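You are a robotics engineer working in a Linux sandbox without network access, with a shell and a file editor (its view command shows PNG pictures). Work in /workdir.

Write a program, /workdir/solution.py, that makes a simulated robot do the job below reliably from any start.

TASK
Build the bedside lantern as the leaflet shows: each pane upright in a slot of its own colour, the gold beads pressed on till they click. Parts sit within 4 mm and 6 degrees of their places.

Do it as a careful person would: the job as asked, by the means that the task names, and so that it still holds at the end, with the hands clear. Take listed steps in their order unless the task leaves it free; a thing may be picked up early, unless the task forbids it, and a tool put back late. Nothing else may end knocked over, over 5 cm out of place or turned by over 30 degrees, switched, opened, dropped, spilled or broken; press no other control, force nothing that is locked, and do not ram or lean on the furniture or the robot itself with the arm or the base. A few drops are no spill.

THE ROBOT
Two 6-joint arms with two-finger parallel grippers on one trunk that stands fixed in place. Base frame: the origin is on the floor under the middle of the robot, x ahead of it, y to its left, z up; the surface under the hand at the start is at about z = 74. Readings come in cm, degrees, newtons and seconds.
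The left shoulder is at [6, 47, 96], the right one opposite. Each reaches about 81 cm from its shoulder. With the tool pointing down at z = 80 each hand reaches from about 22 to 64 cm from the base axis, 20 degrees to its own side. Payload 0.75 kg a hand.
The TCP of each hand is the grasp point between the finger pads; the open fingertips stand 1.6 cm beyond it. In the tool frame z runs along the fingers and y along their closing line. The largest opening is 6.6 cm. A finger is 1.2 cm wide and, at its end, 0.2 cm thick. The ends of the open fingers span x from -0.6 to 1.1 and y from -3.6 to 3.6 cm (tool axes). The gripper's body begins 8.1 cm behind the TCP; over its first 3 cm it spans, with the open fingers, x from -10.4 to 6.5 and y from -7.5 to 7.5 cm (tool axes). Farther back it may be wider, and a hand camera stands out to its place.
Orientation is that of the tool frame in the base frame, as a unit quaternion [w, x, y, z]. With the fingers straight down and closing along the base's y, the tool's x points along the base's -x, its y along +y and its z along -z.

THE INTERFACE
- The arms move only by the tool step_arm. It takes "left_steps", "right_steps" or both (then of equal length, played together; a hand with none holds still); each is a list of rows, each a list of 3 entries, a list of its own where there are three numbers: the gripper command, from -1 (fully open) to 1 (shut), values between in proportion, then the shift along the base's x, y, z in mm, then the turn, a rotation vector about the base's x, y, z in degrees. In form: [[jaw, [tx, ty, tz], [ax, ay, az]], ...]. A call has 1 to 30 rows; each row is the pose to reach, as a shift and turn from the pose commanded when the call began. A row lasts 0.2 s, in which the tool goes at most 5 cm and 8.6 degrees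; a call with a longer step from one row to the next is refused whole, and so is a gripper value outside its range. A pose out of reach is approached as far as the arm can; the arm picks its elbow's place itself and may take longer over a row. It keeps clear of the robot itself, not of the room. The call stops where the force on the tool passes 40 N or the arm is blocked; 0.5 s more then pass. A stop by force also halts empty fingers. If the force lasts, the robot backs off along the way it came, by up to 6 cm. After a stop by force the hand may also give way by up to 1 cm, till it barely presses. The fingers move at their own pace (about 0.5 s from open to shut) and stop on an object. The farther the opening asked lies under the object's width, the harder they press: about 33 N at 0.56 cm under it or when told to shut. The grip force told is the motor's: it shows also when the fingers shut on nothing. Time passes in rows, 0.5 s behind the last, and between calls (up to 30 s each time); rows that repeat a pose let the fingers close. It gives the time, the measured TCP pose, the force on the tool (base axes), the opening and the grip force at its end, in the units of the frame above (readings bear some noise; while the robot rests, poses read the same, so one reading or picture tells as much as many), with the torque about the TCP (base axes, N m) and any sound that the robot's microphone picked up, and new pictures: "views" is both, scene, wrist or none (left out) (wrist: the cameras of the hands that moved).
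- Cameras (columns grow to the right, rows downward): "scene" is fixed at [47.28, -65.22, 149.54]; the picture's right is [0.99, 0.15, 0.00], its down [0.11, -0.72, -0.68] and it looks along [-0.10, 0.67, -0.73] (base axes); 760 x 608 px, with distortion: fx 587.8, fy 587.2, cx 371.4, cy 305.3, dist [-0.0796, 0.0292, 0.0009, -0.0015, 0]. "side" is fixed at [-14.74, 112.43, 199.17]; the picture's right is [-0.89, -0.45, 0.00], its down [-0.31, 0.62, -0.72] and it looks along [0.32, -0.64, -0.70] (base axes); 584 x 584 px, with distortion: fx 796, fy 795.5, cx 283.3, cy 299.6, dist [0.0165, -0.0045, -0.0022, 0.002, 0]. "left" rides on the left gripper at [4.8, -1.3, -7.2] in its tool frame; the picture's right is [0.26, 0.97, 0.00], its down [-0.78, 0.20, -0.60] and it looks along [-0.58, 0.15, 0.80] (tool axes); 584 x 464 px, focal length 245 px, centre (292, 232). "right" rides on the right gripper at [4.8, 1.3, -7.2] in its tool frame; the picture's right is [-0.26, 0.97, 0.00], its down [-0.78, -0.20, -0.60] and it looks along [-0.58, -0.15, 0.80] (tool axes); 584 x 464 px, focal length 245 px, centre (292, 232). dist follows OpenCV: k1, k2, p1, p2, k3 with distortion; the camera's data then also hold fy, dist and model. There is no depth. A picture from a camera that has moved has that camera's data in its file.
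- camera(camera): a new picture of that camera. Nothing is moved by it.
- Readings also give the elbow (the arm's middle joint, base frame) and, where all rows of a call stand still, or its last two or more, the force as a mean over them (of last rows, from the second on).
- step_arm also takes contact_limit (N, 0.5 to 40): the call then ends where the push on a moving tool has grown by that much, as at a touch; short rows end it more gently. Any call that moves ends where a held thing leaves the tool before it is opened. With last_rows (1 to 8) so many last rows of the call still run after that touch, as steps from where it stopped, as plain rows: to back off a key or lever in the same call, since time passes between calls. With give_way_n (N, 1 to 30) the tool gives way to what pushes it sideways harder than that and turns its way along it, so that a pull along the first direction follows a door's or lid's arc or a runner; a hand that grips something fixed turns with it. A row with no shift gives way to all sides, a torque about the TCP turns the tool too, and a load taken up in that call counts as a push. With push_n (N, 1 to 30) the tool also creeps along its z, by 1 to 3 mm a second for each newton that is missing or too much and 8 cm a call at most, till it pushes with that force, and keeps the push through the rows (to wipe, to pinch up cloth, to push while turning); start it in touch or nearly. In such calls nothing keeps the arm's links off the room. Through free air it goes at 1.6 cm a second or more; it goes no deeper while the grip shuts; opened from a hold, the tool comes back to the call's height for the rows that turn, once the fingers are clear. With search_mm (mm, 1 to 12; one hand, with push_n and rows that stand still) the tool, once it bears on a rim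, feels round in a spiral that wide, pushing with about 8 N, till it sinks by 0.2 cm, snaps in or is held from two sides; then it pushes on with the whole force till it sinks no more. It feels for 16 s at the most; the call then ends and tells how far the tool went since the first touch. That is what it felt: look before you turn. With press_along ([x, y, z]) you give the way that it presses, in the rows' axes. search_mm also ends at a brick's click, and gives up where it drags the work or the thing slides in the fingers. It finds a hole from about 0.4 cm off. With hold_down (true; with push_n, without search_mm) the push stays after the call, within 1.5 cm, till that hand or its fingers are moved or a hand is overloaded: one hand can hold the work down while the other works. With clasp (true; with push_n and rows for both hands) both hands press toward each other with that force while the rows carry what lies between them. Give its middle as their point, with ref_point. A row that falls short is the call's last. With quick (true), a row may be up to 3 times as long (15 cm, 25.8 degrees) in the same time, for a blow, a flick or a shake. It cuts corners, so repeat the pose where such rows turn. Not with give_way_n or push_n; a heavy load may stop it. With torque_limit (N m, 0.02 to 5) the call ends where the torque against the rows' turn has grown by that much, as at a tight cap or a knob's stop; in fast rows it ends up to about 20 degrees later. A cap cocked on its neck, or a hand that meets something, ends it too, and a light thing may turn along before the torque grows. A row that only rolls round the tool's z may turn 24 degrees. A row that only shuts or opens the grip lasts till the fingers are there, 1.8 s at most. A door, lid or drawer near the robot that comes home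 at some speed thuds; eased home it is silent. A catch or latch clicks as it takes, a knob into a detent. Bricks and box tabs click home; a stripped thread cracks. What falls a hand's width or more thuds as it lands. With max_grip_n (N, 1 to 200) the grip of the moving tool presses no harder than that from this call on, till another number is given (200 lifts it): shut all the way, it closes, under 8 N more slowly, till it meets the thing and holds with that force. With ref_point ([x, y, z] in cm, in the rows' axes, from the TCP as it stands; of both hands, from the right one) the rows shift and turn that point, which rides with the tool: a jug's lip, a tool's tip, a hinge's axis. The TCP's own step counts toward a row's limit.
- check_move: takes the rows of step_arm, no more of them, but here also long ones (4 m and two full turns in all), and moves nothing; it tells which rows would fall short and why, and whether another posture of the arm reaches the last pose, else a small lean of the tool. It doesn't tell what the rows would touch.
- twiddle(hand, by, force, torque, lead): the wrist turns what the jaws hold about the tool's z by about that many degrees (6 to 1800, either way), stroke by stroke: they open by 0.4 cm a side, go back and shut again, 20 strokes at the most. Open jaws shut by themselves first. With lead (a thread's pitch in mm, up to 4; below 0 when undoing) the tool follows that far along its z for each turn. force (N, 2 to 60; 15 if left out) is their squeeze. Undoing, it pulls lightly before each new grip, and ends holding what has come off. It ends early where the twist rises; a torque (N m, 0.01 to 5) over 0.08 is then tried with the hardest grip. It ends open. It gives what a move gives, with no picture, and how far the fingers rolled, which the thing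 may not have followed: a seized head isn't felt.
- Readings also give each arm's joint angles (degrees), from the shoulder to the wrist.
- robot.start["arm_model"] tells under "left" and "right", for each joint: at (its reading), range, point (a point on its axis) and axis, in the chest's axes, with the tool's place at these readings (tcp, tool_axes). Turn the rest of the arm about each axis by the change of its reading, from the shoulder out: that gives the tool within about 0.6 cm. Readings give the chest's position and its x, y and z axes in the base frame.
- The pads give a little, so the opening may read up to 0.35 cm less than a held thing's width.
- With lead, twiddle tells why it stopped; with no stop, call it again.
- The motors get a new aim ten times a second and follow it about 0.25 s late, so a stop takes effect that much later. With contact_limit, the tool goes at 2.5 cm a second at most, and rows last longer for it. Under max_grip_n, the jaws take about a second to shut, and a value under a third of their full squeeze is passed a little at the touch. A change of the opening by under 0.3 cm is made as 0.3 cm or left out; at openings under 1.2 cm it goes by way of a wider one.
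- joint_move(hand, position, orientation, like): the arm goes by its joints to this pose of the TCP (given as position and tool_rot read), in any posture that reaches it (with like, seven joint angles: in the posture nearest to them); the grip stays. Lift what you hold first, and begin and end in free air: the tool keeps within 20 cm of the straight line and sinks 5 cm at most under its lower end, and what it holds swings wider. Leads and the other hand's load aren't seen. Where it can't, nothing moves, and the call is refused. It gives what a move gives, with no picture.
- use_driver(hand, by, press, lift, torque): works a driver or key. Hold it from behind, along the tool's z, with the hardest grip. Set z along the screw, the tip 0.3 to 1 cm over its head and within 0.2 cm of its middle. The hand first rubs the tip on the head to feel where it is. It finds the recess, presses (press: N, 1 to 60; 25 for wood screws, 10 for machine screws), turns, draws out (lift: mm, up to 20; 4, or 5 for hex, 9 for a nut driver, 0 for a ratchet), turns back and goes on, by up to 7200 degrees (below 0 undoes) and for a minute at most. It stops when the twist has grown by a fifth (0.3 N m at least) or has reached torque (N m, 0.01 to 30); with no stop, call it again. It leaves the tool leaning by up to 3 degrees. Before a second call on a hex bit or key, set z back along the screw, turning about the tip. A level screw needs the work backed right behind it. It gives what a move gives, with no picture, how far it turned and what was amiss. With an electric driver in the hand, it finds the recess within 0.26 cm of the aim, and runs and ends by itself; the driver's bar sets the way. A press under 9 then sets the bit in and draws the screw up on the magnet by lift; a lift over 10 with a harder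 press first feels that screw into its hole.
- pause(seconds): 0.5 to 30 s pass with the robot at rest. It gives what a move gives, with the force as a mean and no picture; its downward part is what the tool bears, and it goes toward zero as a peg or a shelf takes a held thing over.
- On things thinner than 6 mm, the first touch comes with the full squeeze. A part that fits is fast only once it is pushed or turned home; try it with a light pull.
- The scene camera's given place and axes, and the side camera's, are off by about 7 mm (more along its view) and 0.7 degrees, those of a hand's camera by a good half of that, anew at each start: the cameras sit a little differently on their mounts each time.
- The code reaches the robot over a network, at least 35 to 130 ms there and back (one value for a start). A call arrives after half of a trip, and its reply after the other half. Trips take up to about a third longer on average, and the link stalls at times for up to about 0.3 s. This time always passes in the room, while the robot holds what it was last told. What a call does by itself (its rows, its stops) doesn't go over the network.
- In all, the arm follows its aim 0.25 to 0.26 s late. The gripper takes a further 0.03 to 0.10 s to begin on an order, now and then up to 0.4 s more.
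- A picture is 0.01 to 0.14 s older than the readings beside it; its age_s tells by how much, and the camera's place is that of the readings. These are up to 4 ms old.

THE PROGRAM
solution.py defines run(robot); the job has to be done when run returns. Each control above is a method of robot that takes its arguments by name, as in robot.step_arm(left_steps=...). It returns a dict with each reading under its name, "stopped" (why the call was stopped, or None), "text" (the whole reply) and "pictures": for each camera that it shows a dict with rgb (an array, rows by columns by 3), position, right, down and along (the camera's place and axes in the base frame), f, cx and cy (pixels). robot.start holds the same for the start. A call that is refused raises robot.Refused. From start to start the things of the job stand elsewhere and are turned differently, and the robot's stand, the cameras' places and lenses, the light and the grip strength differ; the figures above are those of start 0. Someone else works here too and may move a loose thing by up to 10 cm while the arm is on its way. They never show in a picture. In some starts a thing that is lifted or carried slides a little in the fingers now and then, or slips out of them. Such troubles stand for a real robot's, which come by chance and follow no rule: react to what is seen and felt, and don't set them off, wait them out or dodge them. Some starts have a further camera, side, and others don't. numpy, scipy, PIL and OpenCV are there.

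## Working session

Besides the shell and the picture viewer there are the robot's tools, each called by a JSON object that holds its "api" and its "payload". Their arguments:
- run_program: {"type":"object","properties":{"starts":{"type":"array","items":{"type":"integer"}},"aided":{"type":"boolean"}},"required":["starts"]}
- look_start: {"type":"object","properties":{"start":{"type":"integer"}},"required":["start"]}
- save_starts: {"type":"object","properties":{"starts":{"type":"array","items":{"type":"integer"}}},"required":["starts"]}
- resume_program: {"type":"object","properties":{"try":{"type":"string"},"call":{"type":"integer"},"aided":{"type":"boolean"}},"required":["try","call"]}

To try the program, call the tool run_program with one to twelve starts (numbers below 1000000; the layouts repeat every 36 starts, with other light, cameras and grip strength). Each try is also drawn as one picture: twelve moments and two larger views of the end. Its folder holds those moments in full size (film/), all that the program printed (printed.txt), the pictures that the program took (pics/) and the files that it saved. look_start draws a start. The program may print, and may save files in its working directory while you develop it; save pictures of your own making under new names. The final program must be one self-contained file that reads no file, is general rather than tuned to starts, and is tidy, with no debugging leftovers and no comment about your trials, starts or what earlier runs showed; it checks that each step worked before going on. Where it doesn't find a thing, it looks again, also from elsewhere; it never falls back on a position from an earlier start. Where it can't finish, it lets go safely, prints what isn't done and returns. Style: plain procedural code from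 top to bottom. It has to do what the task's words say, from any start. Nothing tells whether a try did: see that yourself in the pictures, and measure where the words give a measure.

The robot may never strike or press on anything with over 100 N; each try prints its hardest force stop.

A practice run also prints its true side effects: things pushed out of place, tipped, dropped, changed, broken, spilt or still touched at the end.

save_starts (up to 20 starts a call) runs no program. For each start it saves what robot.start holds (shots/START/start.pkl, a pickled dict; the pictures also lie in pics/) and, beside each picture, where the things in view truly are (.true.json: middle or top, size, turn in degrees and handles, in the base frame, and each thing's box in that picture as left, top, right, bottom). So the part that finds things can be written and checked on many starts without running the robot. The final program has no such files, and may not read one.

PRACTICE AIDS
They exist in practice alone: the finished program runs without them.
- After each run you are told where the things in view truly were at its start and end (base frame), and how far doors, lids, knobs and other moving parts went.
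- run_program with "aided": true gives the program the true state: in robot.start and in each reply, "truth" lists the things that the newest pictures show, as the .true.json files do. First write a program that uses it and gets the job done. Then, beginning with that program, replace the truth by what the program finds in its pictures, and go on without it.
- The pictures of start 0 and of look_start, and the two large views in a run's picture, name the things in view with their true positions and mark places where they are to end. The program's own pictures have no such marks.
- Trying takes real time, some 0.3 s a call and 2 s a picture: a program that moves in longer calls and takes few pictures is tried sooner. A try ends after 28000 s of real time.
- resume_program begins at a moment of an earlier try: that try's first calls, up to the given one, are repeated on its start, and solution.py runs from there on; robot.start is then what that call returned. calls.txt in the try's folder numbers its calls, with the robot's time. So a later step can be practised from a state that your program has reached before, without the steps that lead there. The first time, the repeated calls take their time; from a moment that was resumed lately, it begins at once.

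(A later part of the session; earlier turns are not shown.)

```bash
cd /workdir; mkdir -p v; cat > truth_all.py <<'E'
import json,glob,pickle,numpy as np
for s in range(36):
    th={}
    allt=[]
    for f in sorted(glob.glob(f'shots/{s}/pics/*.true.json')):
        for t in json.load(open(f))['things']:
            k=(t['name'],tuple(t['centre']))
            if k not in th: th[k]=t
    d=pickle.load(open(f'shots/{s}/start.pkl','rb'))
    print('==',s,list(d['pictures']),'scene',d['pictures']['scene']['position'],d['pictures']['scene']['f'],d['pictures']['scene']['rgb'].shape,'L',d['left_position'],'R',d['right_position'])
    print('   ',' | '.join(f"{k[0].replace('lantern ','')} {k[1][0]},{k[1][1]},{k[1][2]} y{t['yaw']} t{t['tilt']}" for k,t in th.items()))
E
python3 truth_all.py
```

```text
== 0 ['scene', 'right', 'left', 'side'] scene [ 47.28 -65.22 149.54] 587.8 (608, 760, 3) L [31.89, 15.26, 102.37] R [32.76, -12.88, 104.01]
    plinth 51.5,3.0,76.5 y-90.0 t0 | electric candle 55.8,-11.8,78.0 y30.0 t0 | post 38.5,-12.0,81.7 y-90.0 t0 | post 38.5,-16.4,81.7 y-90.0 t0 | post 38.5,-20.8,81.7 y-90.0 t0 | post 38.5,-25.2,81.7 y-90.0 t0 | post 38.5,-29.6,81.7 y-90.0 t0 | post 38.5,-34.0,81.7 y-90.0 t0 | green pane 41.8,39.0,80.4 y-90.0 t2 | blue pane 41.8,30.0,80.4 y-90.0 t2 | orange pane 41.8,21.0,80.4 y-90.0 t2 | green pane 56.8,30.0,80.4 y-90.0 t2 | blue pane 56.8,21.0,80.4 y-90.0 t2 | orange pane 56.8,39.0,80.4 y-90.0 t2 | roof 56.7,-28.8,77.4 y-178.0 t0 | gold bead 32.6,23.6,75.4 y2.0 t90
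== 1 ['scene', 'right', 'left', 'side'] scene [ 89.28  41.84 156.37] 622.3 (608, 760, 3) L [45.8, 36.44, 102.73] R [34.53, -6.64, 98.72]
    plinth 51.0,3.6,76.5 y-91.0 t0 | electric candle 54.7,-15.4,78.0 y102.0 t0 | post 37.7,-11.1,81.7 y-91.0 t0 | post 37.6,-15.5,81.7 y-91.0 t0 | post 37.6,-19.9,81.7 y-91.0 t0 | post 37.5,-24.3,81.7 y-91.0 t0 | post 37.4,-28.7,81.7 y-91.0 t0 | post 37.3,-33.1,81.7 y-91.0 t0 | green pane 42.0,39.8,80.4 y-91.0 t2 | blue pane 41.8,30.8,80.4 y-91.0 t2 | orange pane 41.7,21.8,80.4 y-91.0 t2 | green pane 56.8,30.5,80.4 y-91.0 t2 | blue pane 56.6,21.5,80.4 y-91.0 t2 | orange pane 57.0,39.5,80.4 y-91.0 t2 | roof 55.6,-29.9,77.4 y94.0 t0 | gold bead 47.4,25.4,75.4 y-65.0 t90
== 2 ['scene', 'right', 'left', 'side'] scene [ 91.67  50.   154.09] 617.4 (608, 760, 3) L [35.73, 29.77, 102.35] R [34.73, -5.37, 96.24]
    plinth 56.4,4.6,76.5 y-91.0 t0 | electric candle 66.0,-10.8,78.0 y-85.0 t0 | post 43.1,-10.2,81.7 y-91.0 t0 | post 43.0,-14.6,81.7 y-91.0 t0 | post 42.9,-19.0,81.7 y-91.0 t0 | post 42.8,-23.4,81.7 y-91.0 t0 | post 42.7,-27.8,81.7 y-91.0 t0 | post 42.7,-32.2,81.7 y-91.0 t0 | green pane 47.3,40.8,80.4 y-91.0 t2 | blue pane 47.1,31.8,80.4 y-91.0 t2 | orange pane 47.0,22.8,80.4 y-91.0 t2 | green pane 62.1,31.5,80.4 y-91.0 t2 | blue pane 62.0,22.5,80.4 y-91.0 t2 | orange pane 62.3,40.5,80.4 y-91.0 t2 | roof 59.6,-31.8,77.4 y-118.0 t0 | gold bead 34.4,2.9,74.8 y-151.0 t90
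== 3 ['scene', 'right', 'left', 'side'] scene [ 85.56  50.1  153.68] 557.2 (608, 760, 3) L [32.73, 13.32, 101.95] R [34.33, -8.16, 102.85]
    plinth 51.5,3.0,76.5 y-90.0 t0 | electric candle 59.4,-14.2,78.0 y-131.0 t0 | post 38.5,-12.0,81.7 y-90.0 t0 | post 38.5,-16.4,81.7 y-90.0 t0 | post 38.5,-20.8,81.7 y-90.0 t0 | post 38.5,-25.2,81.7 y-90.0 t0 | post 38.5,-29.6,81.7 y-90.0 t0 | post 38.5,-34.0,81.7 y-90.0 t0 | green pane 41.8,39.0,80.4 y-90.0 t2 | blue pane 41.8,30.0,80.4 y-90.0 t2 | orange pane 41.8,21.0,80.4 y-90.0 t2 | green pane 56.8,30.0,80.4 y-90.0 t2 | blue pane 56.8,21.0,80.4 y-90.0 t2 | orange pane 56.8,39.0,80.4 y-90.0 t2 | roof 56.6,-35.1,77.4 y-79.0 t0 | gold bead 34.3,19.5,75.4 y70.0 t90
== 4 ['scene', 'right', 'left', 'side'] scene [ -1.99  69.55 182.66] 757.3 (608, 760, 3) L [33.95, 24.36, 104.65] R [34.58, -6.79, 101.0]
    plinth 46.5,-2.0,76.5 y-90.0 t0 | electric candle 56.8,-18.8,78.0 y77.0 t0 | post 33.5,-17.0,81.7 y-90.0 t0 | post 33.5,-21.4,81.7 y-90.0 t0 | post 33.5,-25.8,81.7 y-90.0 t0 | post 33.5,-30.2,81.7 y-90.0 t0 | post 33.5,-34.6,81.7 y-90.0 t0 | post 33.5,-39.0,81.7 y-90.0 t0 | green pane 36.8,34.0,80.4 y-90.0 t2 | blue pane 36.8,25.0,80.4 y-90.0 t2 | orange pane 36.8,16.0,80.4 y-90.0 t2 | green pane 51.8,25.0,80.4 y-90.0 t2 | blue pane 51.8,16.0,80.4 y-90.0 t2 | orange pane 51.8,34.0,80.4 y-90.0 t2 | roof 51.5,-34.6,77.4 y97.0 t0 | gold bead 35.0,5.1,75.4 y26.0 t90
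== 5 ['scene', 'right', 'left', 'side'] scene [ 27.57 -68.36 154.28] 577.2 (608, 760, 3) L [35.49, 21.98, 99.3] R [28.4, -4.71, 104.91]
    plinth 51.5,3.0,76.5 y-90.0 t0 | electric candle 62.3,-12.6,78.0 y69.0 t0 | post 38.5,-12.0,81.7 y-90.0 t0 | post 38.5,-16.4,81.7 y-90.0 t0 | post 38.5,-20.8,81.7 y-90.0 t0 | post 38.5,-25.2,81.7 y-90.0 t0 | post 38.5,-29.6,81.7 y-90.0 t0 | post 38.5,-34.0,81.7 y-90.0 t0 | green pane 41.8,39.0,80.4 y-90.0 t2 | blue pane 41.8,30.0,80.4 y-90.0 t2 | orange pane 41.8,21.0,80.4 y-90.0 t2 | green pane 56.8,30.0,80.4 y-90.0 t2 | blue pane 56.8,21.0,80.4 y-90.0 t2 | orange pane 56.8,39.0,80.4 y-90.0 t2 | roof 55.1,-31.3,77.4 y161.0 t0 | gold bead 35.1,-13.0,75.4 y47.0 t90
== 6 ['scene', 'right', 'left', 'side'] scene [  5.    88.8  184.91] 757.3 (608, 760, 3) L [40.88, 43.5, 99.72] R [35.1, -3.05, 100.51]
    plinth 45.2,13.5,76.5 y-89.0 t0 | electric candle 57.3,-4.0,78.0 y4.0 t0 | post 32.5,-1.8,81.7 y-89.0 t0 | post 32.6,-6.2,81.7 y-89.0 t0 | post 32.6,-10.6,81.7 y-89.0 t0 | post 32.7,-15.0,81.7 y-89.0 t0 | post 32.8,-19.4,81.7 y-89.0 t0 | post 32.9,-23.8,81.7 y-89.0 t0 | green pane 34.9,49.3,80.4 y-89.0 t2 | blue pane 35.0,40.3,80.4 y-89.0 t2 | orange pane 35.2,31.3,80.4 y-89.0 t2 | green pane 50.0,40.5,80.4 y-89.0 t2 | blue pane 50.2,31.5,80.4 y-89.0 t2 | orange pane 49.9,49.5,80.4 y-89.0 t2 | roof 49.7,-22.3,77.4 y25.0 t0 | gold bead 28.8,42.1,75.4 y-50.0 t90
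== 7 ['scene', 'right', 'left', 'side'] scene [ 23.86 -72.5  146.21] 581.0 (608, 760, 3) L [36.18, 20.86, 101.38] R [34.21, -8.33, 102.03]
    plinth 56.5,-2.0,76.5 y-90.0 t0 | electric candle 58.9,-16.9,78.0 y177.0 t0 | post 43.5,-17.0,81.7 y-90.0 t0 | post 43.5,-21.4,81.7 y-90.0 t0 | post 43.5,-25.8,81.7 y-90.0 t0 | post 43.5,-30.2,81.7 y-90.0 t0 | post 43.5,-34.6,81.7 y-90.0 t0 | post 43.5,-39.0,81.7 y-90.0 t0 | green pane 46.8,34.0,80.4 y-90.0 t2 | blue pane 46.8,25.0,80.4 y-90.0 t2 | orange pane 46.8,16.0,80.4 y-90.0 t2 | green pane 61.8,25.0,80.4 y-90.0 t2 | blue pane 61.8,16.0,80.4 y-90.0 t2 | orange pane 61.8,34.0,80.4 y-90.0 t2 | roof 58.8,-34.8,77.4 y-113.0 t0 | gold bead 37.3,15.4,75.4 y17.0 t90
== 8 ['scene', 'right', 'left', 'side'] scene [-12.28  41.14 158.78] 615.7 (608, 760, 3) L [32.83, 42.25, 106.08] R [35.12, -1.66, 96.41]
    plinth 44.0,9.2,76.5 y-9.0 t0 | electric candle 53.4,-5.3,78.0 y80.0 t0 | post 33.4,-5.2,81.7 y-91.0 t0 | post 33.3,-9.6,81.7 y-91.0 t0 | post 33.2,-14.0,81.7 y-91.0 t0 | post 33.2,-18.4,81.7 y-91.0 t0 | post 33.1,-22.8,81.7 y-91.0 t0 | post 33.1,-27.2,81.7 y-91.0 t0 | green pane 37.4,45.7,80.4 y-91.0 t2 | blue pane 37.2,36.7,80.4 y-91.0 t2 | orange pane 37.1,27.7,80.4 y-91.0 t2 | green pane 52.2,36.5,80.4 y-91.0 t2 | blue pane 52.1,27.5,80.4 y-91.0 t2 | orange pane 52.4,45.5,80.4 y-91.0 t2 | roof 53.8,-25.2,77.4 y-14.0 t0 | gold bead 42.5,-3.3,75.4 y5.0 t90
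== 9 ['scene', 'right', 'left', 'side'] scene [ 88.66  17.33 163.02] 677.2 (608, 760, 3) L [37.24, 18.81, 98.71] R [34.18, -8.61, 100.8]
    plinth 46.3,-2.1,76.5 y-89.0 t0 | electric candle 51.7,-17.3,78.0 y9.0 t0 | post 33.4,-17.2,81.7 y-89.0 t0 | post 33.5,-21.6,81.7 y-89.0 t0 | post 33.5,-26.0,81.7 y-89.0 t0 | post 33.6,-30.4,81.7 y-89.0 t0 | post 33.6,-34.8,81.7 y-89.0 t0 | post 33.7,-39.2,81.7 y-89.0 t0 | green pane 36.2,33.9,80.4 y-89.0 t2 | blue pane 36.3,24.9,80.4 y-89.0 t2 | orange pane 36.4,15.9,80.4 y-89.0 t2 | green pane 51.3,25.0,80.4 y-89.0 t2 | blue pane 51.4,16.0,80.4 y-89.0 t2 | orange pane 51.2,34.0,80.4 y-89.0 t2 | roof 48.7,-37.6,77.4 y48.0 t0 | gold bead 26.7,-2.4,75.4 y88.0 t90
== 10 ['scene', 'right', 'left', 'side'] scene [   0.36 -112.04  158.2 ] 757.3 (608, 760, 3) L [33.69, 10.28, 99.19] R [32.16, -14.41, 102.14]
    plinth 51.5,-7.0,76.5 y-90.0 t0 | electric candle 59.5,-21.5,78.0 y-90.0 t0 | post 38.5,-22.0,81.7 y-90.0 t0 | post 38.5,-26.4,81.7 y-90.0 t0 | post 38.5,-30.8,81.7 y-90.0 t0 | post 38.5,-35.2,81.7 y-90.0 t0 | post 38.5,-39.6,81.7 y-90.0 t0 | post 38.5,-44.0,81.7 y-90.0 t0 | green pane 41.8,29.0,80.4 y-90.0 t2 | blue pane 41.8,20.0,80.4 y-90.0 t2 | orange pane 41.8,11.0,80.4 y-90.0 t2 | green pane 56.8,20.0,80.4 y-90.0 t2 | blue pane 56.8,11.0,80.4 y-90.0 t2 | orange pane 56.8,29.0,80.4 y-90.0 t2 | roof 51.6,-43.6,77.4 y-95.0 t0 | gold bead 30.3,-7.6,75.1 y-180.0 t112
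== 11 ['scene', 'right', 'left', 'side'] scene [ 66.32 -45.16 160.15] 613.2 (608, 760, 3) L [37.97, 28.42, 103.17] R [34.36, -7.33, 96.33]
    plinth 51.5,8.0,76.5 y-90.0 t0 | electric candle 53.2,-6.7,78.0 y-178.0 t0 | post 38.5,-7.0,81.7 y-90.0 t0 | post 38.5,-11.4,81.7 y-90.0 t0 | post 38.5,-15.8,81.7 y-90.0 t0 | post 38.5,-20.2,81.7 y-90.0 t0 | post 38.5,-24.6,81.7 y-90.0 t0 | post 38.5,-29.0,81.7 y-90.0 t0 | green pane 41.8,44.0,80.4 y-90.0 t2 | blue pane 41.8,35.0,80.4 y-90.0 t2 | orange pane 41.8,26.0,80.4 y-90.0 t2 | green pane 56.8,35.0,80.4 y-90.0 t2 | blue pane 56.8,26.0,80.4 y-90.0 t2 | orange pane 56.8,44.0,80.4 y-90.0 t2 | roof 53.1,-24.6,77.4 y-90.0 t0 | gold bead 51.3,27.7,75.4 y-83.0 t90
== 12 ['scene', 'right', 'left', 'side'] scene [ 18.33 -80.8  140.25] 613.6 (608, 760, 3) L [33.63, 10.56, 101.05] R [32.27, -14.25, 103.37]
    plinth 51.5,-7.0,76.5 y-90.0 t0 | electric candle 56.9,-21.1,78.0 y-166.0 t0 | post 38.5,-22.0,81.7 y-90.0 t0 | post 38.5,-26.4,81.7 y-90.0 t0 | post 38.5,-30.8,81.7 y-90.0 t0 | post 38.5,-35.2,81.7 y-90.0 t0 | post 38.5,-39.6,81.7 y-90.0 t0 | post 38.5,-44.0,81.7 y-90.0 t0 | green pane 41.8,29.0,80.4 y-90.0 t2 | blue pane 41.8,20.0,80.4 y-90.0 t2 | orange pane 41.8,11.0,80.4 y-90.0 t2 | green pane 56.8,20.0,80.4 y-90.0 t2 | blue pane 56.8,11.0,80.4 y-90.0 t2 | orange pane 56.8,29.0,80.4 y-90.0 t2 | roof 56.9,-40.5,77.4 y-14.0 t0 | gold bead 47.7,17.3,75.4 y115.0 t90
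== 13 ['scene', 'right', 'left', 'side'] scene [ 28.05 110.16 157.46] 757.3 (608, 760, 3) L [30.33, 18.04, 108.93] R [34.92, -4.32, 100.83]
    plinth 51.5,8.0,76.5 y-90.0 t0 | electric candle 59.5,-6.5,78.0 y-90.0 t0 | post 38.5,-7.0,81.7 y-90.0 t0 | post 38.5,-11.4,81.7 y-90.0 t0 | post 38.5,-15.8,81.7 y-90.0 t0 | post 38.5,-20.2,81.7 y-90.0 t0 | post 38.5,-24.6,81.7 y-90.0 t0 | post 38.5,-29.0,81.7 y-90.0 t0 | green pane 41.8,44.0,80.4 y-90.0 t2 | blue pane 41.8,35.0,80.4 y-90.0 t2 | orange pane 41.8,26.0,80.4 y-90.0 t2 | green pane 56.8,35.0,80.4 y-90.0 t2 | blue pane 56.8,26.0,80.4 y-90.0 t2 | orange pane 56.8,44.0,80.4 y-90.0 t2 | roof 55.4,-30.0,77.4 y42.0 t0 | gold bead 29.7,-3.3,74.8 y-146.0 t90
== 14 ['scene', 'right', 'left', 'side'] scene [-16.98  83.38 224.86] 757.3 (608, 760, 3) L [34.99, 22.84, 108.18] R [32.24, -14.31, 99.9]
    plinth 46.5,3.0,76.5 y-90.0 t0 | electric candle 49.4,-10.6,78.0 y-77.0 t0 | post 33.5,-12.0,81.7 y-90.0 t0 | post 33.5,-16.4,81.7 y-90.0 t0 | post 33.5,-20.8,81.7 y-90.0 t0 | post 33.5,-25.2,81.7 y-90.0 t0 | post 33.5,-29.6,81.7 y-90.0 t0 | post 33.5,-34.0,81.7 y-90.0 t0 | green pane 36.8,39.0,80.4 y-90.0 t2 | blue pane 36.8,30.0,80.4 y-90.0 t2 | orange pane 36.8,21.0,80.4 y-90.0 t2 | green pane 51.8,30.0,80.4 y-90.0 t2 | blue pane 51.8,21.0,80.4 y-90.0 t2 | orange pane 51.8,39.0,80.4 y-90.0 t2 | roof 50.9,-31.2,77.4 y-159.0 t0 | gold bead 41.3,32.3,75.4 y70.0 t90
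== 15 ['scene', 'right', 'left', 'side'] scene [ 63.36 -82.66 190.4 ] 757.3 (608, 760, 3) L [36.15, 20.92, 103.76] R [34.36, -7.54, 98.42]
    plinth 56.5,3.0,76.5 y-90.0 t0 | electric candle 63.9,-18.4,78.0 y127.0 t0 | post 43.5,-12.0,81.7 y-90.0 t0 | post 43.5,-16.4,81.7 y-90.0 t0 | post 43.5,-20.8,81.7 y-90.0 t0 | post 43.5,-25.2,81.7 y-90.0 t0 | post 43.5,-29.6,81.7 y-90.0 t0 | post 43.5,-34.0,81.7 y-90.0 t0 | green pane 46.8,39.0,80.4 y-90.0 t2 | blue pane 46.8,30.0,80.4 y-90.0 t2 | orange pane 46.8,21.0,80.4 y-90.0 t2 | green pane 61.8,30.0,80.4 y-90.0 t2 | blue pane 61.8,21.0,80.4 y-90.0 t2 | orange pane 61.8,39.0,80.4 y-90.0 t2 | roof 63.5,-35.2,77.4 y117.0 t0 | gold bead 44.1,36.8,75.4 y-72.0 t90
== 16 ['scene', 'right', 'left', 'side'] scene [ 11.39 104.86 152.6 ] 757.3 (608, 760, 3) L [37.3, 18.59, 100.77] R [34.3, -7.42, 99.83]
    plinth 57.0,8.2,76.5 y91.0 t0 | electric candle 61.5,-5.4,78.0 y83.0 t0 | post 42.9,-10.4,81.7 y-91.0 t0 | post 42.9,-14.8,81.7 y-91.0 t0 | post 42.8,-19.2,81.7 y-91.0 t0 | post 42.7,-23.6,81.7 y-91.0 t0 | post 42.6,-28.0,81.7 y-91.0 t0 | post 42.6,-32.4,81.7 y-91.0 t0 | green pane 47.1,40.6,80.4 y-91.0 t2 | blue pane 46.9,31.6,80.4 y-91.0 t2 | orange pane 46.7,22.6,80.4 y-91.0 t2 | green pane 61.9,31.3,80.4 y-91.0 t2 | blue pane 61.7,22.3,80.4 y-91.0 t2 | orange pane 62.1,40.3,80.4 y-91.0 t2 | roof 57.0,-28.3,77.4 y-64.0 t0 | gold bead 42.8,5.8,75.4 y62.0 t90
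== 17 ['scene', 'right', 'left', 'side'] scene [-42.06  93.19 207.31] 757.3 (608, 760, 3) L [41.76, 43.08, 102.08] R [35.09, -2.7, 96.32]
    plinth 46.5,8.0,76.5 y-90.0 t0 | electric candle 52.4,-7.5,78.0 y25.0 t0 | post 33.5,-7.0,81.7 y-90.0 t0 | post 33.5,-11.4,81.7 y-90.0 t0 | post 33.5,-15.8,81.7 y-90.0 t0 | post 33.5,-20.2,81.7 y-90.0 t0 | post 33.5,-24.6,81.7 y-90.0 t0 | post 33.5,-29.0,81.7 y-90.0 t0 | green pane 36.8,44.0,80.4 y-90.0 t2 | blue pane 36.8,35.0,80.4 y-90.0 t2 | orange pane 36.8,26.0,80.4 y-90.0 t2 | green pane 51.8,35.0,80.4 y-90.0 t2 | blue pane 51.8,26.0,80.4 y-90.0 t2 | orange pane 51.8,44.0,80.4 y-90.0 t2 | roof 49.9,-26.8,77.4 y124.0 t0 | gold bead 46.6,-8.0,75.4 y-76.0 t90
== 18 ['scene', 'right', 'left', 'side'] scene [ 57.27 -78.15 148.78] 591.3 (608, 760, 3) L [32.48, 13.83, 101.85] R [34.1, -8.62, 103.22]
    plinth 45.8,-1.1,76.5 y-92.0 t0 | electric candle 51.7,-20.7,78.0 y-60.0 t0 | post 32.3,-15.7,81.7 y-92.0 t0 | post 32.2,-20.1,81.7 y-92.0 t0 | post 32.0,-24.5,81.7 y-92.0 t0 | post 31.9,-28.9,81.7 y-92.0 t0 | post 31.8,-33.3,81.7 y-92.0 t0 | post 31.6,-37.7,81.7 y-92.0 t0 | green pane 37.2,35.2,80.4 y-92.0 t2 | blue pane 36.9,26.2,80.4 y-92.0 t2 | orange pane 36.6,17.2,80.4 y-92.0 t2 | green pane 51.9,25.7,80.4 y-92.0 t2 | blue pane 51.6,16.7,80.4 y-92.0 t2 | orange pane 52.2,34.7,80.4 y-92.0 t2 | roof 49.5,-40.2,77.4 y69.0 t0 | gold bead 27.5,-13.2,75.4 y-61.0 t90
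== 19 ['scene', 'right', 'left', 'side'] scene [ 86.33  35.89 162.51] 559.8 (608, 760, 3) L [32.42, 33.05, 105.06] R [35.03, -2.51, 96.23]
    plinth 50.8,9.5,76.5 y-91.0 t0 | electric candle 54.6,-6.4,78.0 y158.0 t0 | post 37.7,-5.3,81.7 y-91.0 t0 | post 37.6,-9.7,81.7 y-91.0 t0 | post 37.6,-14.1,81.7 y-91.0 t0 | post 37.6,-18.5,81.7 y-91.0 t0 | post 37.5,-22.9,81.7 y-91.0 t0 | post 37.5,-27.3,81.7 y-91.0 t0 | green pane 41.4,45.6,80.4 y-91.0 t2 | blue pane 41.3,36.6,80.4 y-91.0 t2 | orange pane 41.2,27.6,80.4 y-91.0 t2 | green pane 56.3,36.5,80.4 y-91.0 t2 | blue pane 56.2,27.5,80.4 y-91.0 t2 | orange pane 56.4,45.5,80.4 y-91.0 t2 | roof 50.9,-21.3,77.4 y88.0 t0 | gold bead 39.3,2.7,75.4 y-69.0 t90
== 20 ['scene', 'right', 'left', 'side'] scene [ 85.93  51.29 147.08] 599.7 (608, 760, 3) L [31.73, 15.47, 102.63] R [33.19, -11.84, 99.31]
    plinth 45.7,3.6,76.5 y-90.0 t0 | electric candle 54.8,-10.0,78.0 y-169.0 t0 | post 32.8,-11.5,81.7 y-90.0 t0 | post 32.8,-15.9,81.7 y-90.0 t0 | post 32.8,-20.3,81.7 y-90.0 t0 | post 32.9,-24.7,81.7 y-90.0 t0 | post 32.9,-29.1,81.7 y-90.0 t0 | post 32.9,-33.5,81.7 y-90.0 t0 | green pane 35.7,39.5,80.4 y-90.0 t2 | blue pane 35.8,30.5,80.4 y-90.0 t2 | orange pane 35.8,21.5,80.4 y-90.0 t2 | green pane 50.8,30.6,80.4 y-90.0 t2 | blue pane 50.8,21.6,80.4 y-90.0 t2 | orange pane 50.7,39.6,80.4 y-90.0 t2 | roof 48.8,-31.6,77.4 y3.0 t0 | gold bead 42.1,27.2,75.4 y9.0 t90
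== 21 ['scene', 'right', 'left', 'side'] scene [ 25.9 -75.2 154.2] 571.9 (608, 760, 3) L [34.09, 8.83, 101.13] R [31.37, -16.19, 107.09]
    plinth 55.4,-5.7,76.5 y-89.0 t0 | electric candle 59.6,-25.6,78.0 y-22.0 t0 | post 42.6,-20.9,81.7 y-89.0 t0 | post 42.7,-25.3,81.7 y-89.0 t0 | post 42.7,-29.7,81.7 y-89.0 t0 | post 42.8,-34.1,81.7 y-89.0 t0 | post 42.8,-38.5,81.7 y-89.0 t0 | post 42.9,-42.9,81.7 y-89.0 t0 | green pane 45.2,30.2,80.4 y-89.0 t2 | blue pane 45.4,21.2,80.4 y-89.0 t2 | orange pane 45.5,12.2,80.4 y-89.0 t2 | green pane 60.4,21.4,80.4 y-89.0 t2 | blue pane 60.5,12.4,80.4 y-89.0 t2 | orange pane 60.2,30.4,80.4 y-89.0 t2 | roof 63.6,-43.2,77.4 y-106.0 t0 | gold bead 43.3,2.6,75.4 y35.0 t90
== 22 ['scene', 'right', 'left', 'side'] scene [ 28.73 -77.82 144.14] 575.1 (608, 760, 3) L [26.83, 10.75, 107.49] R [32.65, -13.27, 101.89]
    plinth 50.0,0.9,76.5 y-2.0 t0 | electric candle 60.9,-14.4,78.0 y102.0 t0 | post 38.5,-17.0,81.7 y-90.0 t0 | post 38.5,-21.4,81.7 y-90.0 t0 | post 38.5,-25.8,81.7 y-90.0 t0 | post 38.5,-30.2,81.7 y-90.0 t0 | post 38.5,-34.6,81.7 y-90.0 t0 | post 38.5,-39.0,81.7 y-90.0 t0 | green pane 41.8,34.0,80.4 y-90.0 t2 | blue pane 41.8,25.0,80.4 y-90.0 t2 | orange pane 41.8,16.0,80.4 y-90.0 t2 | green pane 56.8,25.0,80.4 y-90.0 t2 | blue pane 56.8,16.0,80.4 y-90.0 t2 | orange pane 56.8,34.0,80.4 y-90.0 t2 | roof 58.7,-37.3,77.4 y-74.0 t0 | gold bead 30.1,-9.4,74.8 y150.0 t90
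== 23 ['scene', 'right', 'left', 'side'] scene [ 28.62  94.55 178.17] 757.3 (608, 760, 3) L [41.8, 35.32, 99.4] R [34.61, -6.07, 96.38]
    plinth 56.0,8.3,76.5 y-90.0 t0 | electric candle 64.0,-6.2,78.0 y-90.0 t0 | post 42.9,-6.6,81.7 y-90.0 t0 | post 42.9,-11.0,81.7 y-90.0 t0 | post 42.9,-15.4,81.7 y-90.0 t0 | post 42.9,-19.8,81.7 y-90.0 t0 | post 42.9,-24.2,81.7 y-90.0 t0 | post 42.8,-28.6,81.7 y-90.0 t0 | green pane 46.4,44.4,80.4 y-90.0 t2 | blue pane 46.4,35.4,80.4 y-90.0 t2 | orange pane 46.4,26.4,80.4 y-90.0 t2 | green pane 61.4,35.3,80.4 y-90.0 t2 | blue pane 61.4,26.3,80.4 y-90.0 t2 | orange pane 61.4,44.3,80.4 y-90.0 t2 | roof 56.1,-30.7,77.4 y74.0 t0 | gold bead 56.9,29.9,75.4 y-48.0 t90
== 24 ['scene', 'right', 'left', 'side'] scene [  54.89 -121.9   167.68] 757.3 (608, 760, 3) L [39.02, 30.18, 109.06] R [38.51, -62.8, 95.07]
    plinth 56.5,8.0,76.5 y-90.0 t0 | electric candle 63.7,-6.7,78.0 y11.0 t0 | post 43.5,-7.0,81.7 y-90.0 t0 | post 43.5,-11.4,81.7 y-90.0 t0 | post 43.5,-15.8,81.7 y-90.0 t0 | post 43.5,-20.2,81.7 y-90.0 t0 | post 43.5,-24.6,81.7 y-90.0 t0 | post 43.5,-29.0,81.7 y-90.0 t0 | green pane 46.8,44.0,80.4 y-90.0 t2 | blue pane 46.8,35.0,80.4 y-90.0 t2 | orange pane 46.8,26.0,80.4 y-90.0 t2 | green pane 61.8,35.0,80.4 y-90.0 t2 | blue pane 61.8,26.0,80.4 y-90.0 t2 | orange pane 61.8,44.0,80.4 y-90.0 t2 | roof 61.8,-26.3,77.4 y-92.0 t0 | gold bead 47.1,-10.1,75.4 y49.0 t90
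== 25 ['scene', 'right', 'left', 'side'] scene [ 19.46 -76.61 143.84] 624.1 (608, 760, 3) L [33.42, 11.29, 100.27] R [26.08, -12.29, 108.72]
    plinth 51.5,-7.0,76.5 y-90.0 t0 | electric candle 59.5,-21.5,78.0 y-90.0 t0 | post 38.5,-22.0,81.7 y-90.0 t0 | post 38.5,-26.4,81.7 y-90.0 t0 | post 38.5,-30.8,81.7 y-90.0 t0 | post 38.5,-35.2,81.7 y-90.0 t0 | post 38.5,-39.6,81.7 y-90.0 t0 | post 38.5,-44.0,81.7 y-90.0 t0 | green pane 41.8,29.0,80.4 y-90.0 t2 | blue pane 41.8,20.0,80.4 y-90.0 t2 | orange pane 41.8,11.0,80.4 y-90.0 t2 | green pane 56.8,20.0,80.4 y-90.0 t2 | blue pane 56.8,11.0,80.4 y-90.0 t2 | orange pane 56.8,29.0,80.4 y-90.0 t2 | roof 51.1,-35.6,77.4 y94.0 t0 | gold bead 29.9,23.4,74.8 y-148.0 t90
== 26 ['scene', 'right', 'left', 'side'] scene [ 20.89  54.65 154.92] 628.4 (608, 760, 3) L [27.33, 9.26, 108.49] R [31.32, -72.78, 99.52]
    plinth 62.2,-7.3,76.5 y3.0 t0 | electric candle 72.1,-20.4,78.0 y104.0 t0 | post 48.0,-20.5,81.7 y-91.0 t0 | post 47.9,-24.9,81.7 y-91.0 t0 | post 47.8,-29.3,81.7 y-91.0 t0 | post 47.7,-33.7,81.7 y-91.0 t0 | post 47.6,-38.0,81.7 y-91.0 t0 | post 47.5,-42.4,81.7 y-91.0 t0 | green pane 52.5,30.5,80.4 y-91.0 t2 | blue pane 52.2,21.5,80.4 y-91.0 t2 | orange pane 52.0,12.5,80.4 y-91.0 t2 | green pane 67.2,21.1,80.4 y-91.0 t2 | blue pane 67.0,12.1,80.4 y-91.0 t2 | orange pane 67.4,30.1,80.4 y-91.0 t2 | roof 64.3,-39.0,77.4 y-91.0 t0 | gold bead 48.2,0.3,75.4 y-60.0 t90
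== 27 ['scene', 'right', 'left', 'side'] scene [ 12.28 -46.99 156.58] 616.6 (608, 760, 3) L [39.03, 25.55, 103.37] R [33.73, -10.16, 99.02]
    plinth 55.3,9.1,76.5 y84.0 t0 | electric candle 64.6,-9.0,78.0 y114.0 t0 | post 42.6,-7.0,81.7 y-91.0 t0 | post 42.6,-11.4,81.7 y-91.0 t0 | post 42.5,-15.8,81.7 y-91.0 t0 | post 42.5,-20.2,81.7 y-91.0 t0 | post 42.4,-24.6,81.7 y-91.0 t0 | post 42.3,-29.0,81.7 y-91.0 t0 | green pane 46.5,43.9,80.4 y-91.0 t2 | blue pane 46.4,34.9,80.4 y-91.0 t2 | orange pane 46.3,25.9,80.4 y-91.0 t2 | green pane 61.4,34.7,80.4 y-91.0 t2 | blue pane 61.3,25.7,80.4 y-91.0 t2 | orange pane 61.5,43.7,80.4 y-91.0 t2 | roof 54.5,-25.6,77.4 y87.0 t0 | gold bead 39.6,11.9,75.4 y54.0 t90
== 28 ['scene', 'right', 'left', 'side'] scene [ 64.8  -56.5  150.46] 568.7 (608, 760, 3) L [32.71, 31.27, 104.66] R [34.32, -7.45, 96.32]
    plinth 55.6,9.5,76.5 y-89.0 t0 | electric candle 63.8,-4.9,78.0 y-89.0 t0 | post 42.8,-5.7,81.7 y-89.0 t0 | post 42.8,-10.1,81.7 y-89.0 t0 | post 42.9,-14.5,81.7 y-89.0 t0 | post 42.9,-18.9,81.7 y-89.0 t0 | post 43.0,-23.3,81.7 y-89.0 t0 | post 43.0,-27.7,81.7 y-89.0 t0 | green pane 45.4,45.4,80.4 y-89.0 t2 | blue pane 45.5,36.4,80.4 y-89.0 t2 | orange pane 45.6,27.4,80.4 y-89.0 t2 | green pane 60.5,36.5,80.4 y-89.0 t2 | blue pane 60.6,27.5,80.4 y-89.0 t2 | orange pane 60.4,45.5,80.4 y-89.0 t2 | roof 61.3,-23.3,77.4 y93.0 t0 | gold bead 56.5,34.1,75.4 y42.0 t90
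== 29 ['scene', 'right', 'left', 'side'] scene [ 88.02  39.   153.56] 605.2 (608, 760, 3) L [26.39, 11.71, 106.59] R [38.75, -15.27, 96.31]
    plinth 46.5,3.0,76.5 y-90.0 t0 | electric candle 53.2,-12.4,78.0 y72.0 t0 | post 33.5,-12.0,81.7 y-90.0 t0 | post 33.5,-16.4,81.7 y-90.0 t0 | post 33.5,-20.8,81.7 y-90.0 t0 | post 33.5,-25.2,81.7 y-90.0 t0 | post 33.5,-29.6,81.7 y-90.0 t0 | post 33.5,-34.0,81.7 y-90.0 t0 | green pane 36.8,39.0,80.4 y-90.0 t2 | blue pane 36.8,30.0,80.4 y-90.0 t2 | orange pane 36.8,21.0,80.4 y-90.0 t2 | green pane 51.8,30.0,80.4 y-90.0 t2 | blue pane 51.8,21.0,80.4 y-90.0 t2 | orange pane 51.8,39.0,80.4 y-90.0 t2 | roof 48.5,-26.5,77.4 y-90.0 t0 | gold bead 28.4,2.6,75.4 y106.0 t90
== 30 ['scene', 'right', 'left', 'side'] scene [ 19.76 -62.98 148.68] 604.8 (608, 760, 3) L [39.49, 29.79, 105.29] R [28.74, -1.93, 104.81]
    plinth 56.5,8.0,76.5 y-90.0 t0 | electric candle 61.4,-10.7,78.0 y-161.0 t0 | post 43.5,-7.0,81.7 y-90.0 t0 | post 43.5,-11.4,81.7 y-90.0 t0 | post 43.5,-15.8,81.7 y-90.0 t0 | post 43.5,-20.2,81.7 y-90.0 t0 | post 43.5,-24.6,81.7 y-90.0 t0 | post 43.5,-29.0,81.7 y-90.0 t0 | green pane 46.8,44.0,80.4 y-90.0 t2 | blue pane 46.8,35.0,80.4 y-90.0 t2 | orange pane 46.8,26.0,80.4 y-90.0 t2 | green pane 61.8,35.0,80.4 y-90.0 t2 | blue pane 61.8,26.0,80.4 y-90.0 t2 | orange pane 61.8,44.0,80.4 y-90.0 t2 | roof 62.0,-27.1,77.4 y-165.0 t0 | gold bead 45.4,18.7,75.4 y-40.0 t90
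== 31 ['scene', 'right', 'left', 'side'] scene [  5.93  75.55 191.82] 757.3 (608, 760, 3) L [46.52, 37.33, 100.9] R [34.72, -5.53, 96.26]
    plinth 46.5,8.0,76.5 y-90.0 t0 | electric candle 48.4,-5.7,78.0 y76.0 t0 | post 33.5,-7.0,81.7 y-90.0 t0 | post 33.5,-11.4,81.7 y-90.0 t0 | post 33.5,-15.8,81.7 y-90.0 t0 | post 33.5,-20.2,81.7 y-90.0 t0 | post 33.5,-24.6,81.7 y-90.0 t0 | post 33.5,-29.0,81.7 y-90.0 t0 | green pane 36.8,44.0,80.4 y-90.0 t2 | blue pane 36.8,35.0,80.4 y-90.0 t2 | orange pane 36.8,26.0,80.4 y-90.0 t2 | green pane 51.8,35.0,80.4 y-90.0 t2 | blue pane 51.8,26.0,80.4 y-90.0 t2 | orange pane 51.8,44.0,80.4 y-90.0 t2 | roof 46.3,-24.3,77.4 y104.0 t0 | gold bead 40.4,-6.3,75.4 y73.0 t90
== 32 ['scene', 'right', 'left', 'side'] scene [ 40.34  57.92 161.58] 563.6 (608, 760, 3) L [38.76, 24.2, 100.02] R [34.87, -4.73, 100.33]
    plinth 55.1,3.8,76.5 y-91.0 t0 | electric candle 66.0,-10.6,78.0 y10.0 t0 | post 41.9,-11.0,81.7 y-91.0 t0 | post 41.9,-15.4,81.7 y-91.0 t0 | post 41.8,-19.8,81.7 y-91.0 t0 | post 41.8,-24.2,81.7 y-91.0 t0 | post 41.7,-28.6,81.7 y-91.0 t0 | post 41.7,-33.0,81.7 y-91.0 t0 | green pane 45.7,39.9,80.4 y-91.0 t2 | blue pane 45.6,30.9,80.4 y-91.0 t2 | orange pane 45.5,21.9,80.4 y-91.0 t2 | green pane 60.6,30.8,80.4 y-91.0 t2 | blue pane 60.5,21.8,80.4 y-91.0 t2 | orange pane 60.7,39.8,80.4 y-91.0 t2 | roof 63.5,-33.1,77.4 y-4.0 t0 | gold bead 39.1,23.5,75.4 y90.0 t90
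== 33 ['scene', 'right', 'left', 'side'] scene [-14.91 112.1  198.74] 757.3 (608, 760, 3) L [44.0, 33.12, 102.68] R [33.88, -9.28, 98.49]
    plinth 51.5,3.0,76.5 y-90.0 t0 | electric candle 54.0,-12.3,78.0 y-119.0 t0 | post 38.5,-12.0,81.7 y-90.0 t0 | post 38.5,-16.4,81.7 y-90.0 t0 | post 38.5,-20.8,81.7 y-90.0 t0 | post 38.5,-25.2,81.7 y-90.0 t0 | post 38.5,-29.6,81.7 y-90.0 t0 | post 38.5,-34.0,81.7 y-90.0 t0 | green pane 41.8,39.0,80.4 y-90.0 t2 | blue pane 41.8,30.0,80.4 y-90.0 t2 | orange pane 41.8,21.0,80.4 y-90.0 t2 | green pane 56.8,30.0,80.4 y-90.0 t2 | blue pane 56.8,21.0,80.4 y-90.0 t2 | orange pane 56.8,39.0,80.4 y-90.0 t2 | roof 53.1,-28.9,77.4 y-36.0 t0 | gold bead 36.2,21.8,75.4 y59.0 t90
== 34 ['scene', 'right', 'left', 'side'] scene [ 46.03 -71.26 145.93] 589.2 (608, 760, 3) L [39.48, 22.68, 98.57] R [34.22, -8.01, 98.53]
    plinth 56.5,3.0,76.5 y-90.0 t0 | electric candle 64.5,-11.5,78.0 y-90.0 t0 | post 43.5,-12.0,81.7 y-90.0 t0 | post 43.5,-16.4,81.7 y-90.0 t0 | post 43.5,-20.8,81.7 y-90.0 t0 | post 43.5,-25.2,81.7 y-90.0 t0 | post 43.5,-29.6,81.7 y-90.0 t0 | post 43.5,-34.0,81.7 y-90.0 t0 | green pane 46.8,39.0,80.4 y-90.0 t2 | blue pane 46.8,30.0,80.4 y-90.0 t2 | orange pane 46.8,21.0,80.4 y-90.0 t2 | green pane 61.8,30.0,80.4 y-90.0 t2 | blue pane 61.8,21.0,80.4 y-90.0 t2 | orange pane 61.8,39.0,80.4 y-90.0 t2 | roof 63.6,-29.5,77.4 y-10.0 t0 | gold bead 43.3,7.9,75.4 y45.0 t90
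== 35 ['scene', 'right', 'left', 'side'] scene [ 37.51  57.53 164.36] 589.6 (608, 760, 3) L [38.28, 16.39, 98.7] R [31.47, -16.03, 103.94]
    plinth 61.5,-7.0,76.5 y-90.0 t0 | electric candle 72.8,-26.7,78.0 y-22.0 t0 | post 48.5,-22.0,81.7 y-90.0 t0 | post 48.5,-26.4,81.7 y-90.0 t0 | post 48.5,-30.8,81.7 y-90.0 t0 | post 48.5,-35.2,81.7 y-90.0 t0 | post 48.5,-39.6,81.7 y-90.0 t0 | post 48.5,-44.0,81.7 y-90.0 t0 | green pane 51.8,29.0,80.4 y-90.0 t2 | blue pane 51.8,20.0,80.4 y-90.0 t2 | orange pane 51.8,11.0,80.4 y-90.0 t2 | green pane 66.8,20.0,80.4 y-90.0 t2 | blue pane 66.8,11.0,80.4 y-90.0 t2 | orange pane 66.8,29.0,80.4 y-90.0 t2 | roof 63.2,-45.7,77.4 y58.0 t0 | gold bead 49.6,7.7,75.4 y10.0 t90
```

```bash
cd /workdir; mkdir -p v; python3 -c "
import cv2,numpy as np
for g in range(4):
    ims=[cv2.resize(cv2.imread(f'shots/{s}/pics/000_scene.png'),(640,512),interpolation=cv2.INTER_AREA) for s in range(9*g,9*g+9)]
    for i,im in enumerate(ims): cv2.putText(im,str(9*g+i),(5,25),0,0.9,(0,255,255),2)
    cv2.imwrite(f'v/scenes{g}.png',np.vstack([np.hstack(ims[3*r:3*r+3]) for r in range(3)]))
"
```

```text
(no output)
```

View /workdir/v/scenes0.png

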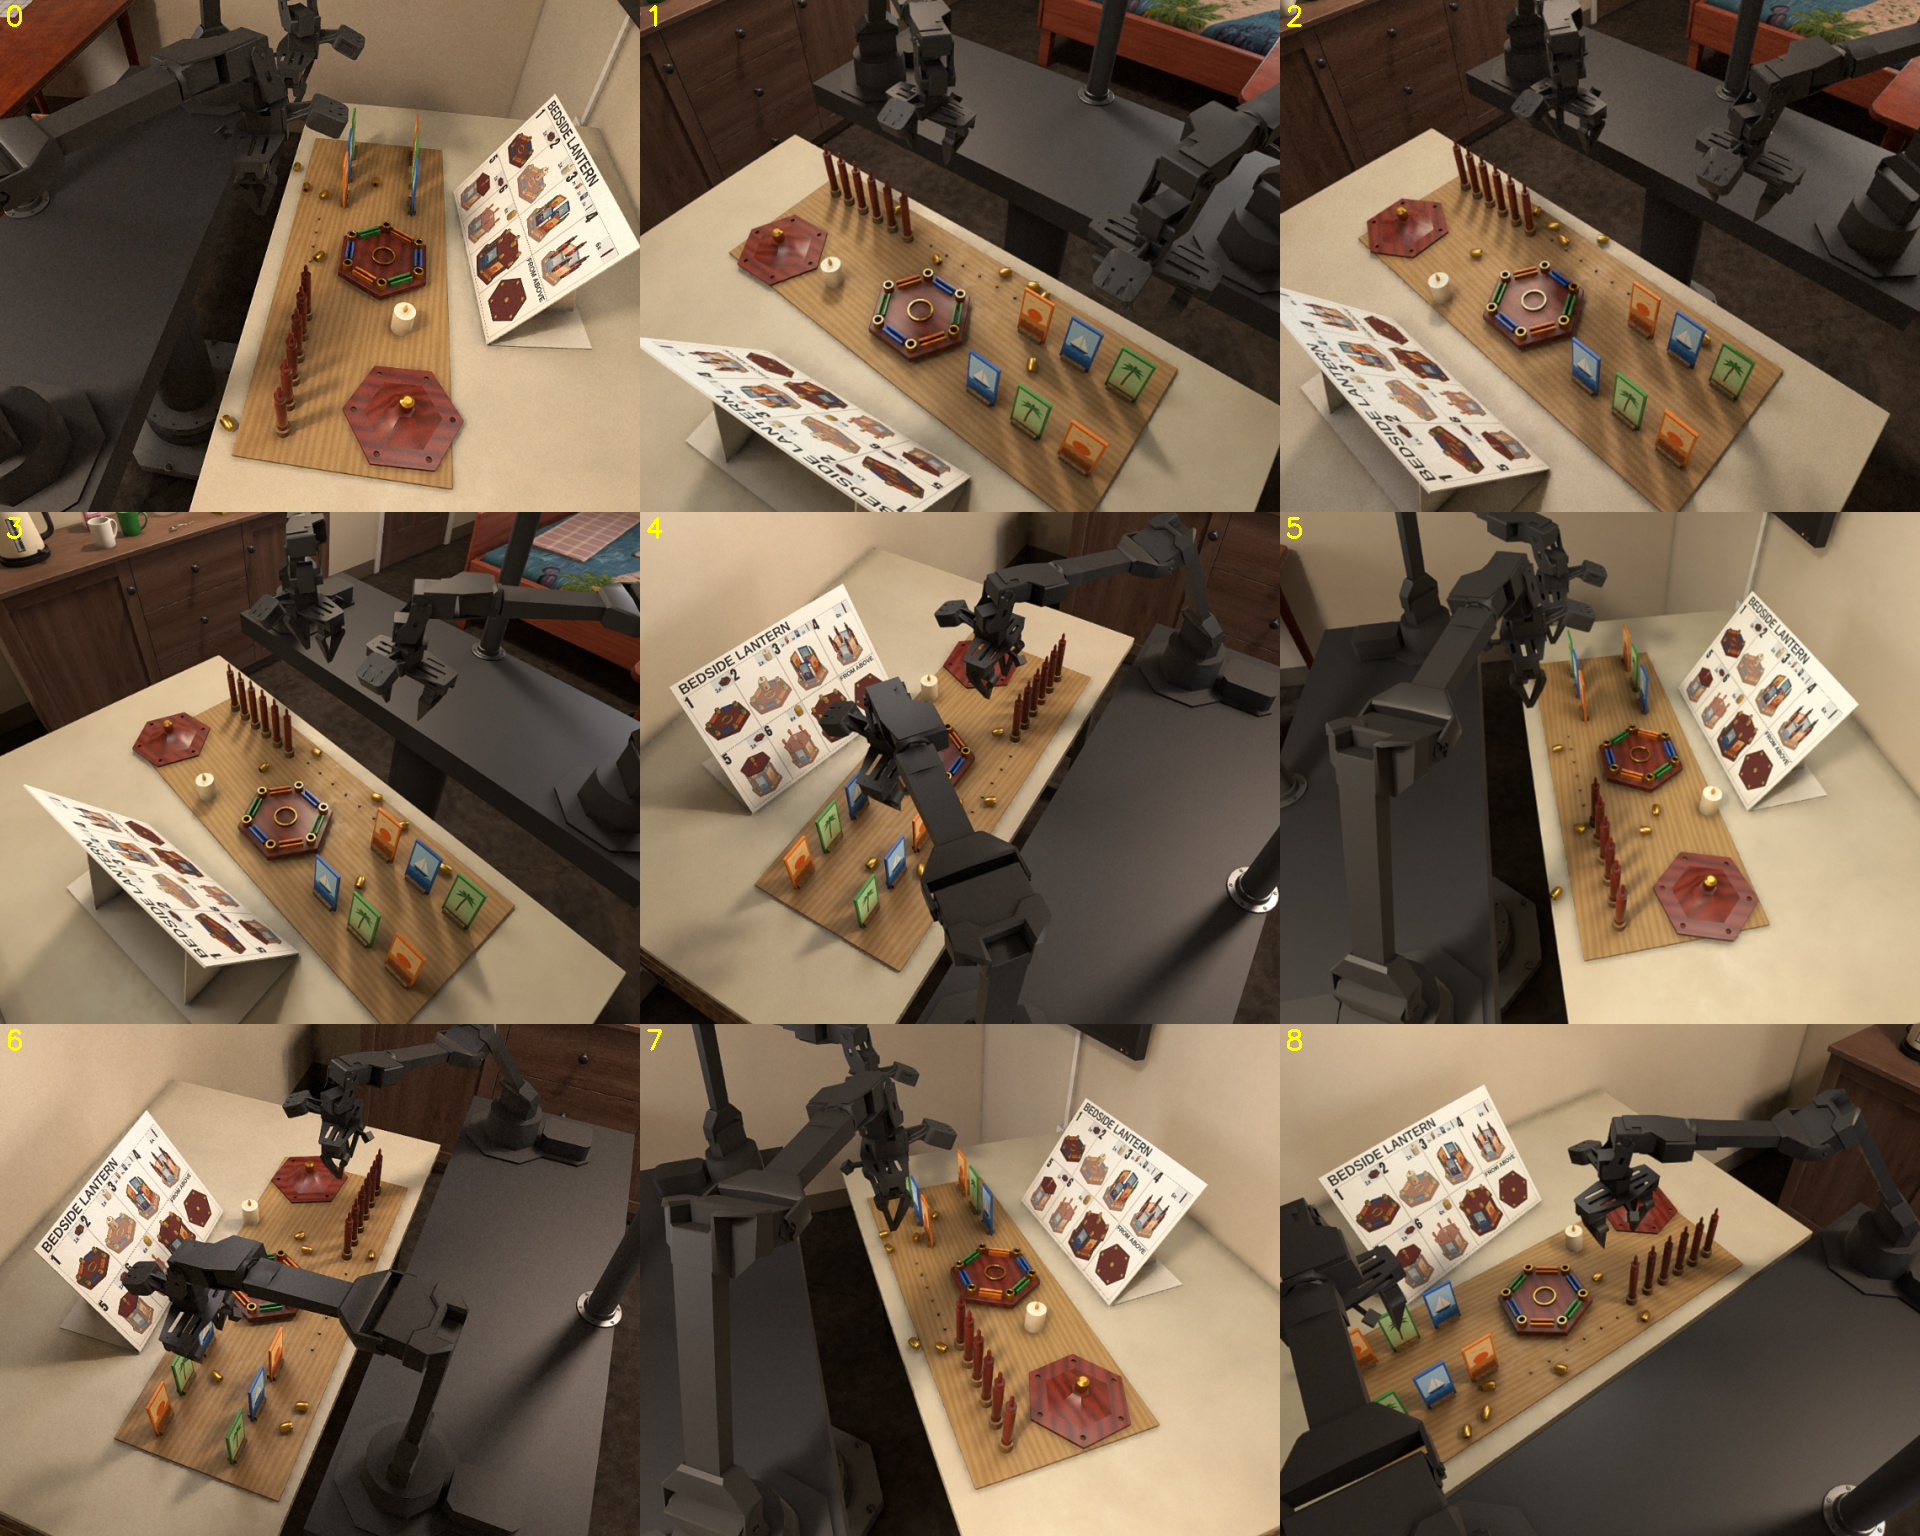

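```bash
cd /workdir; cat > solution.py <<'E'
import numpy as np, pickle
from scipy.spatial.transform import Rotation as Rot
def R_of(q): return Rot.from_quat([q[1],q[2],q[3],q[0]]).as_matrix()
DOWN=np.diag([-1.,1,-1])
def rz(a): return Rot.from_euler('z',a,degrees=True).as_matrix()
def ry(a): return Rot.from_euler('y',a,degrees=True).as_matrix()
def rx(a): return Rot.from_euler('x',a,degrees=True).as_matrix()
def run(robot):
    st=robot.start
    cmd={h:[np.array(st[h+'_position']),R_of(st[h+'_tool_rot'])] for h in('left','right')}
    log=[]
    def go(h,p,R,jaw=-1,views=None):
        p=np.array(p,float); p0,R0=cmd[h]
        rv=Rot.from_matrix(R@R0.T).as_rotvec(degrees=True)
        n=int(max(np.linalg.norm(p-p0)/3,np.linalg.norm(rv)/7))+1
        rows=[[jaw,list((p-p0)*10*(i+1)/n),list(rv*(i+1)/n)] for i in range(n)]
        rows+=[rows[-1]]*2
        kw={h+'_steps':rows}
        if views: kw['views']=views
        r=robot.step_arm(**kw); cmd[h]=[p,R]
        Rm=R_of(r[h+'_tool_rot'])
        print(h,p,'err',np.round(np.array(r[h+'_position'])-p,2),np.round(Rot.from_matrix(Rm@R.T).as_rotvec(degrees=True),1),r['stopped'],r[h+'_contact_force'],r[h+'_joint angles'])
        log.append(r)
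        return r
    go('left',[35,35,105],DOWN)
    r=go('right',[50,-5,108],ry(-15)@DOWN,views='both')
    print(r['text'])
    go('right',[58,-8,105],ry(-15)@DOWN,views='wrist')
    go('right',[58,8,105],ry(-15)@DOWN,views='wrist')
    go('right',[46,3,95],DOWN,views='wrist')
    go('right',[49,3,85],DOWN,views='wrist')
    go('right',[49,3,98],DOWN)
    go('right',[38,-14,98],DOWN,views='wrist')
    go('right',[53,-28,88],DOWN,views='wrist')
    go('right',[53,-12,88],DOWN,views='wrist')
    go('right',[45,-25,105],DOWN)
    go('left',[40,23,94],DOWN,views='wrist')
    go('left',[30,22,90],DOWN)
    go('left',[30,22,81],DOWN,views='wrist')
    go('left',[35,5,81],DOWN,views='wrist')
    go('left',[35,5,81],DOWN,jaw=1,views='wrist')
    go('left',[35,5,100],DOWN,jaw=1,views='both')
    pickle.dump(log,open('log.pkl','wb'))
E
```

```text
(no output)
```

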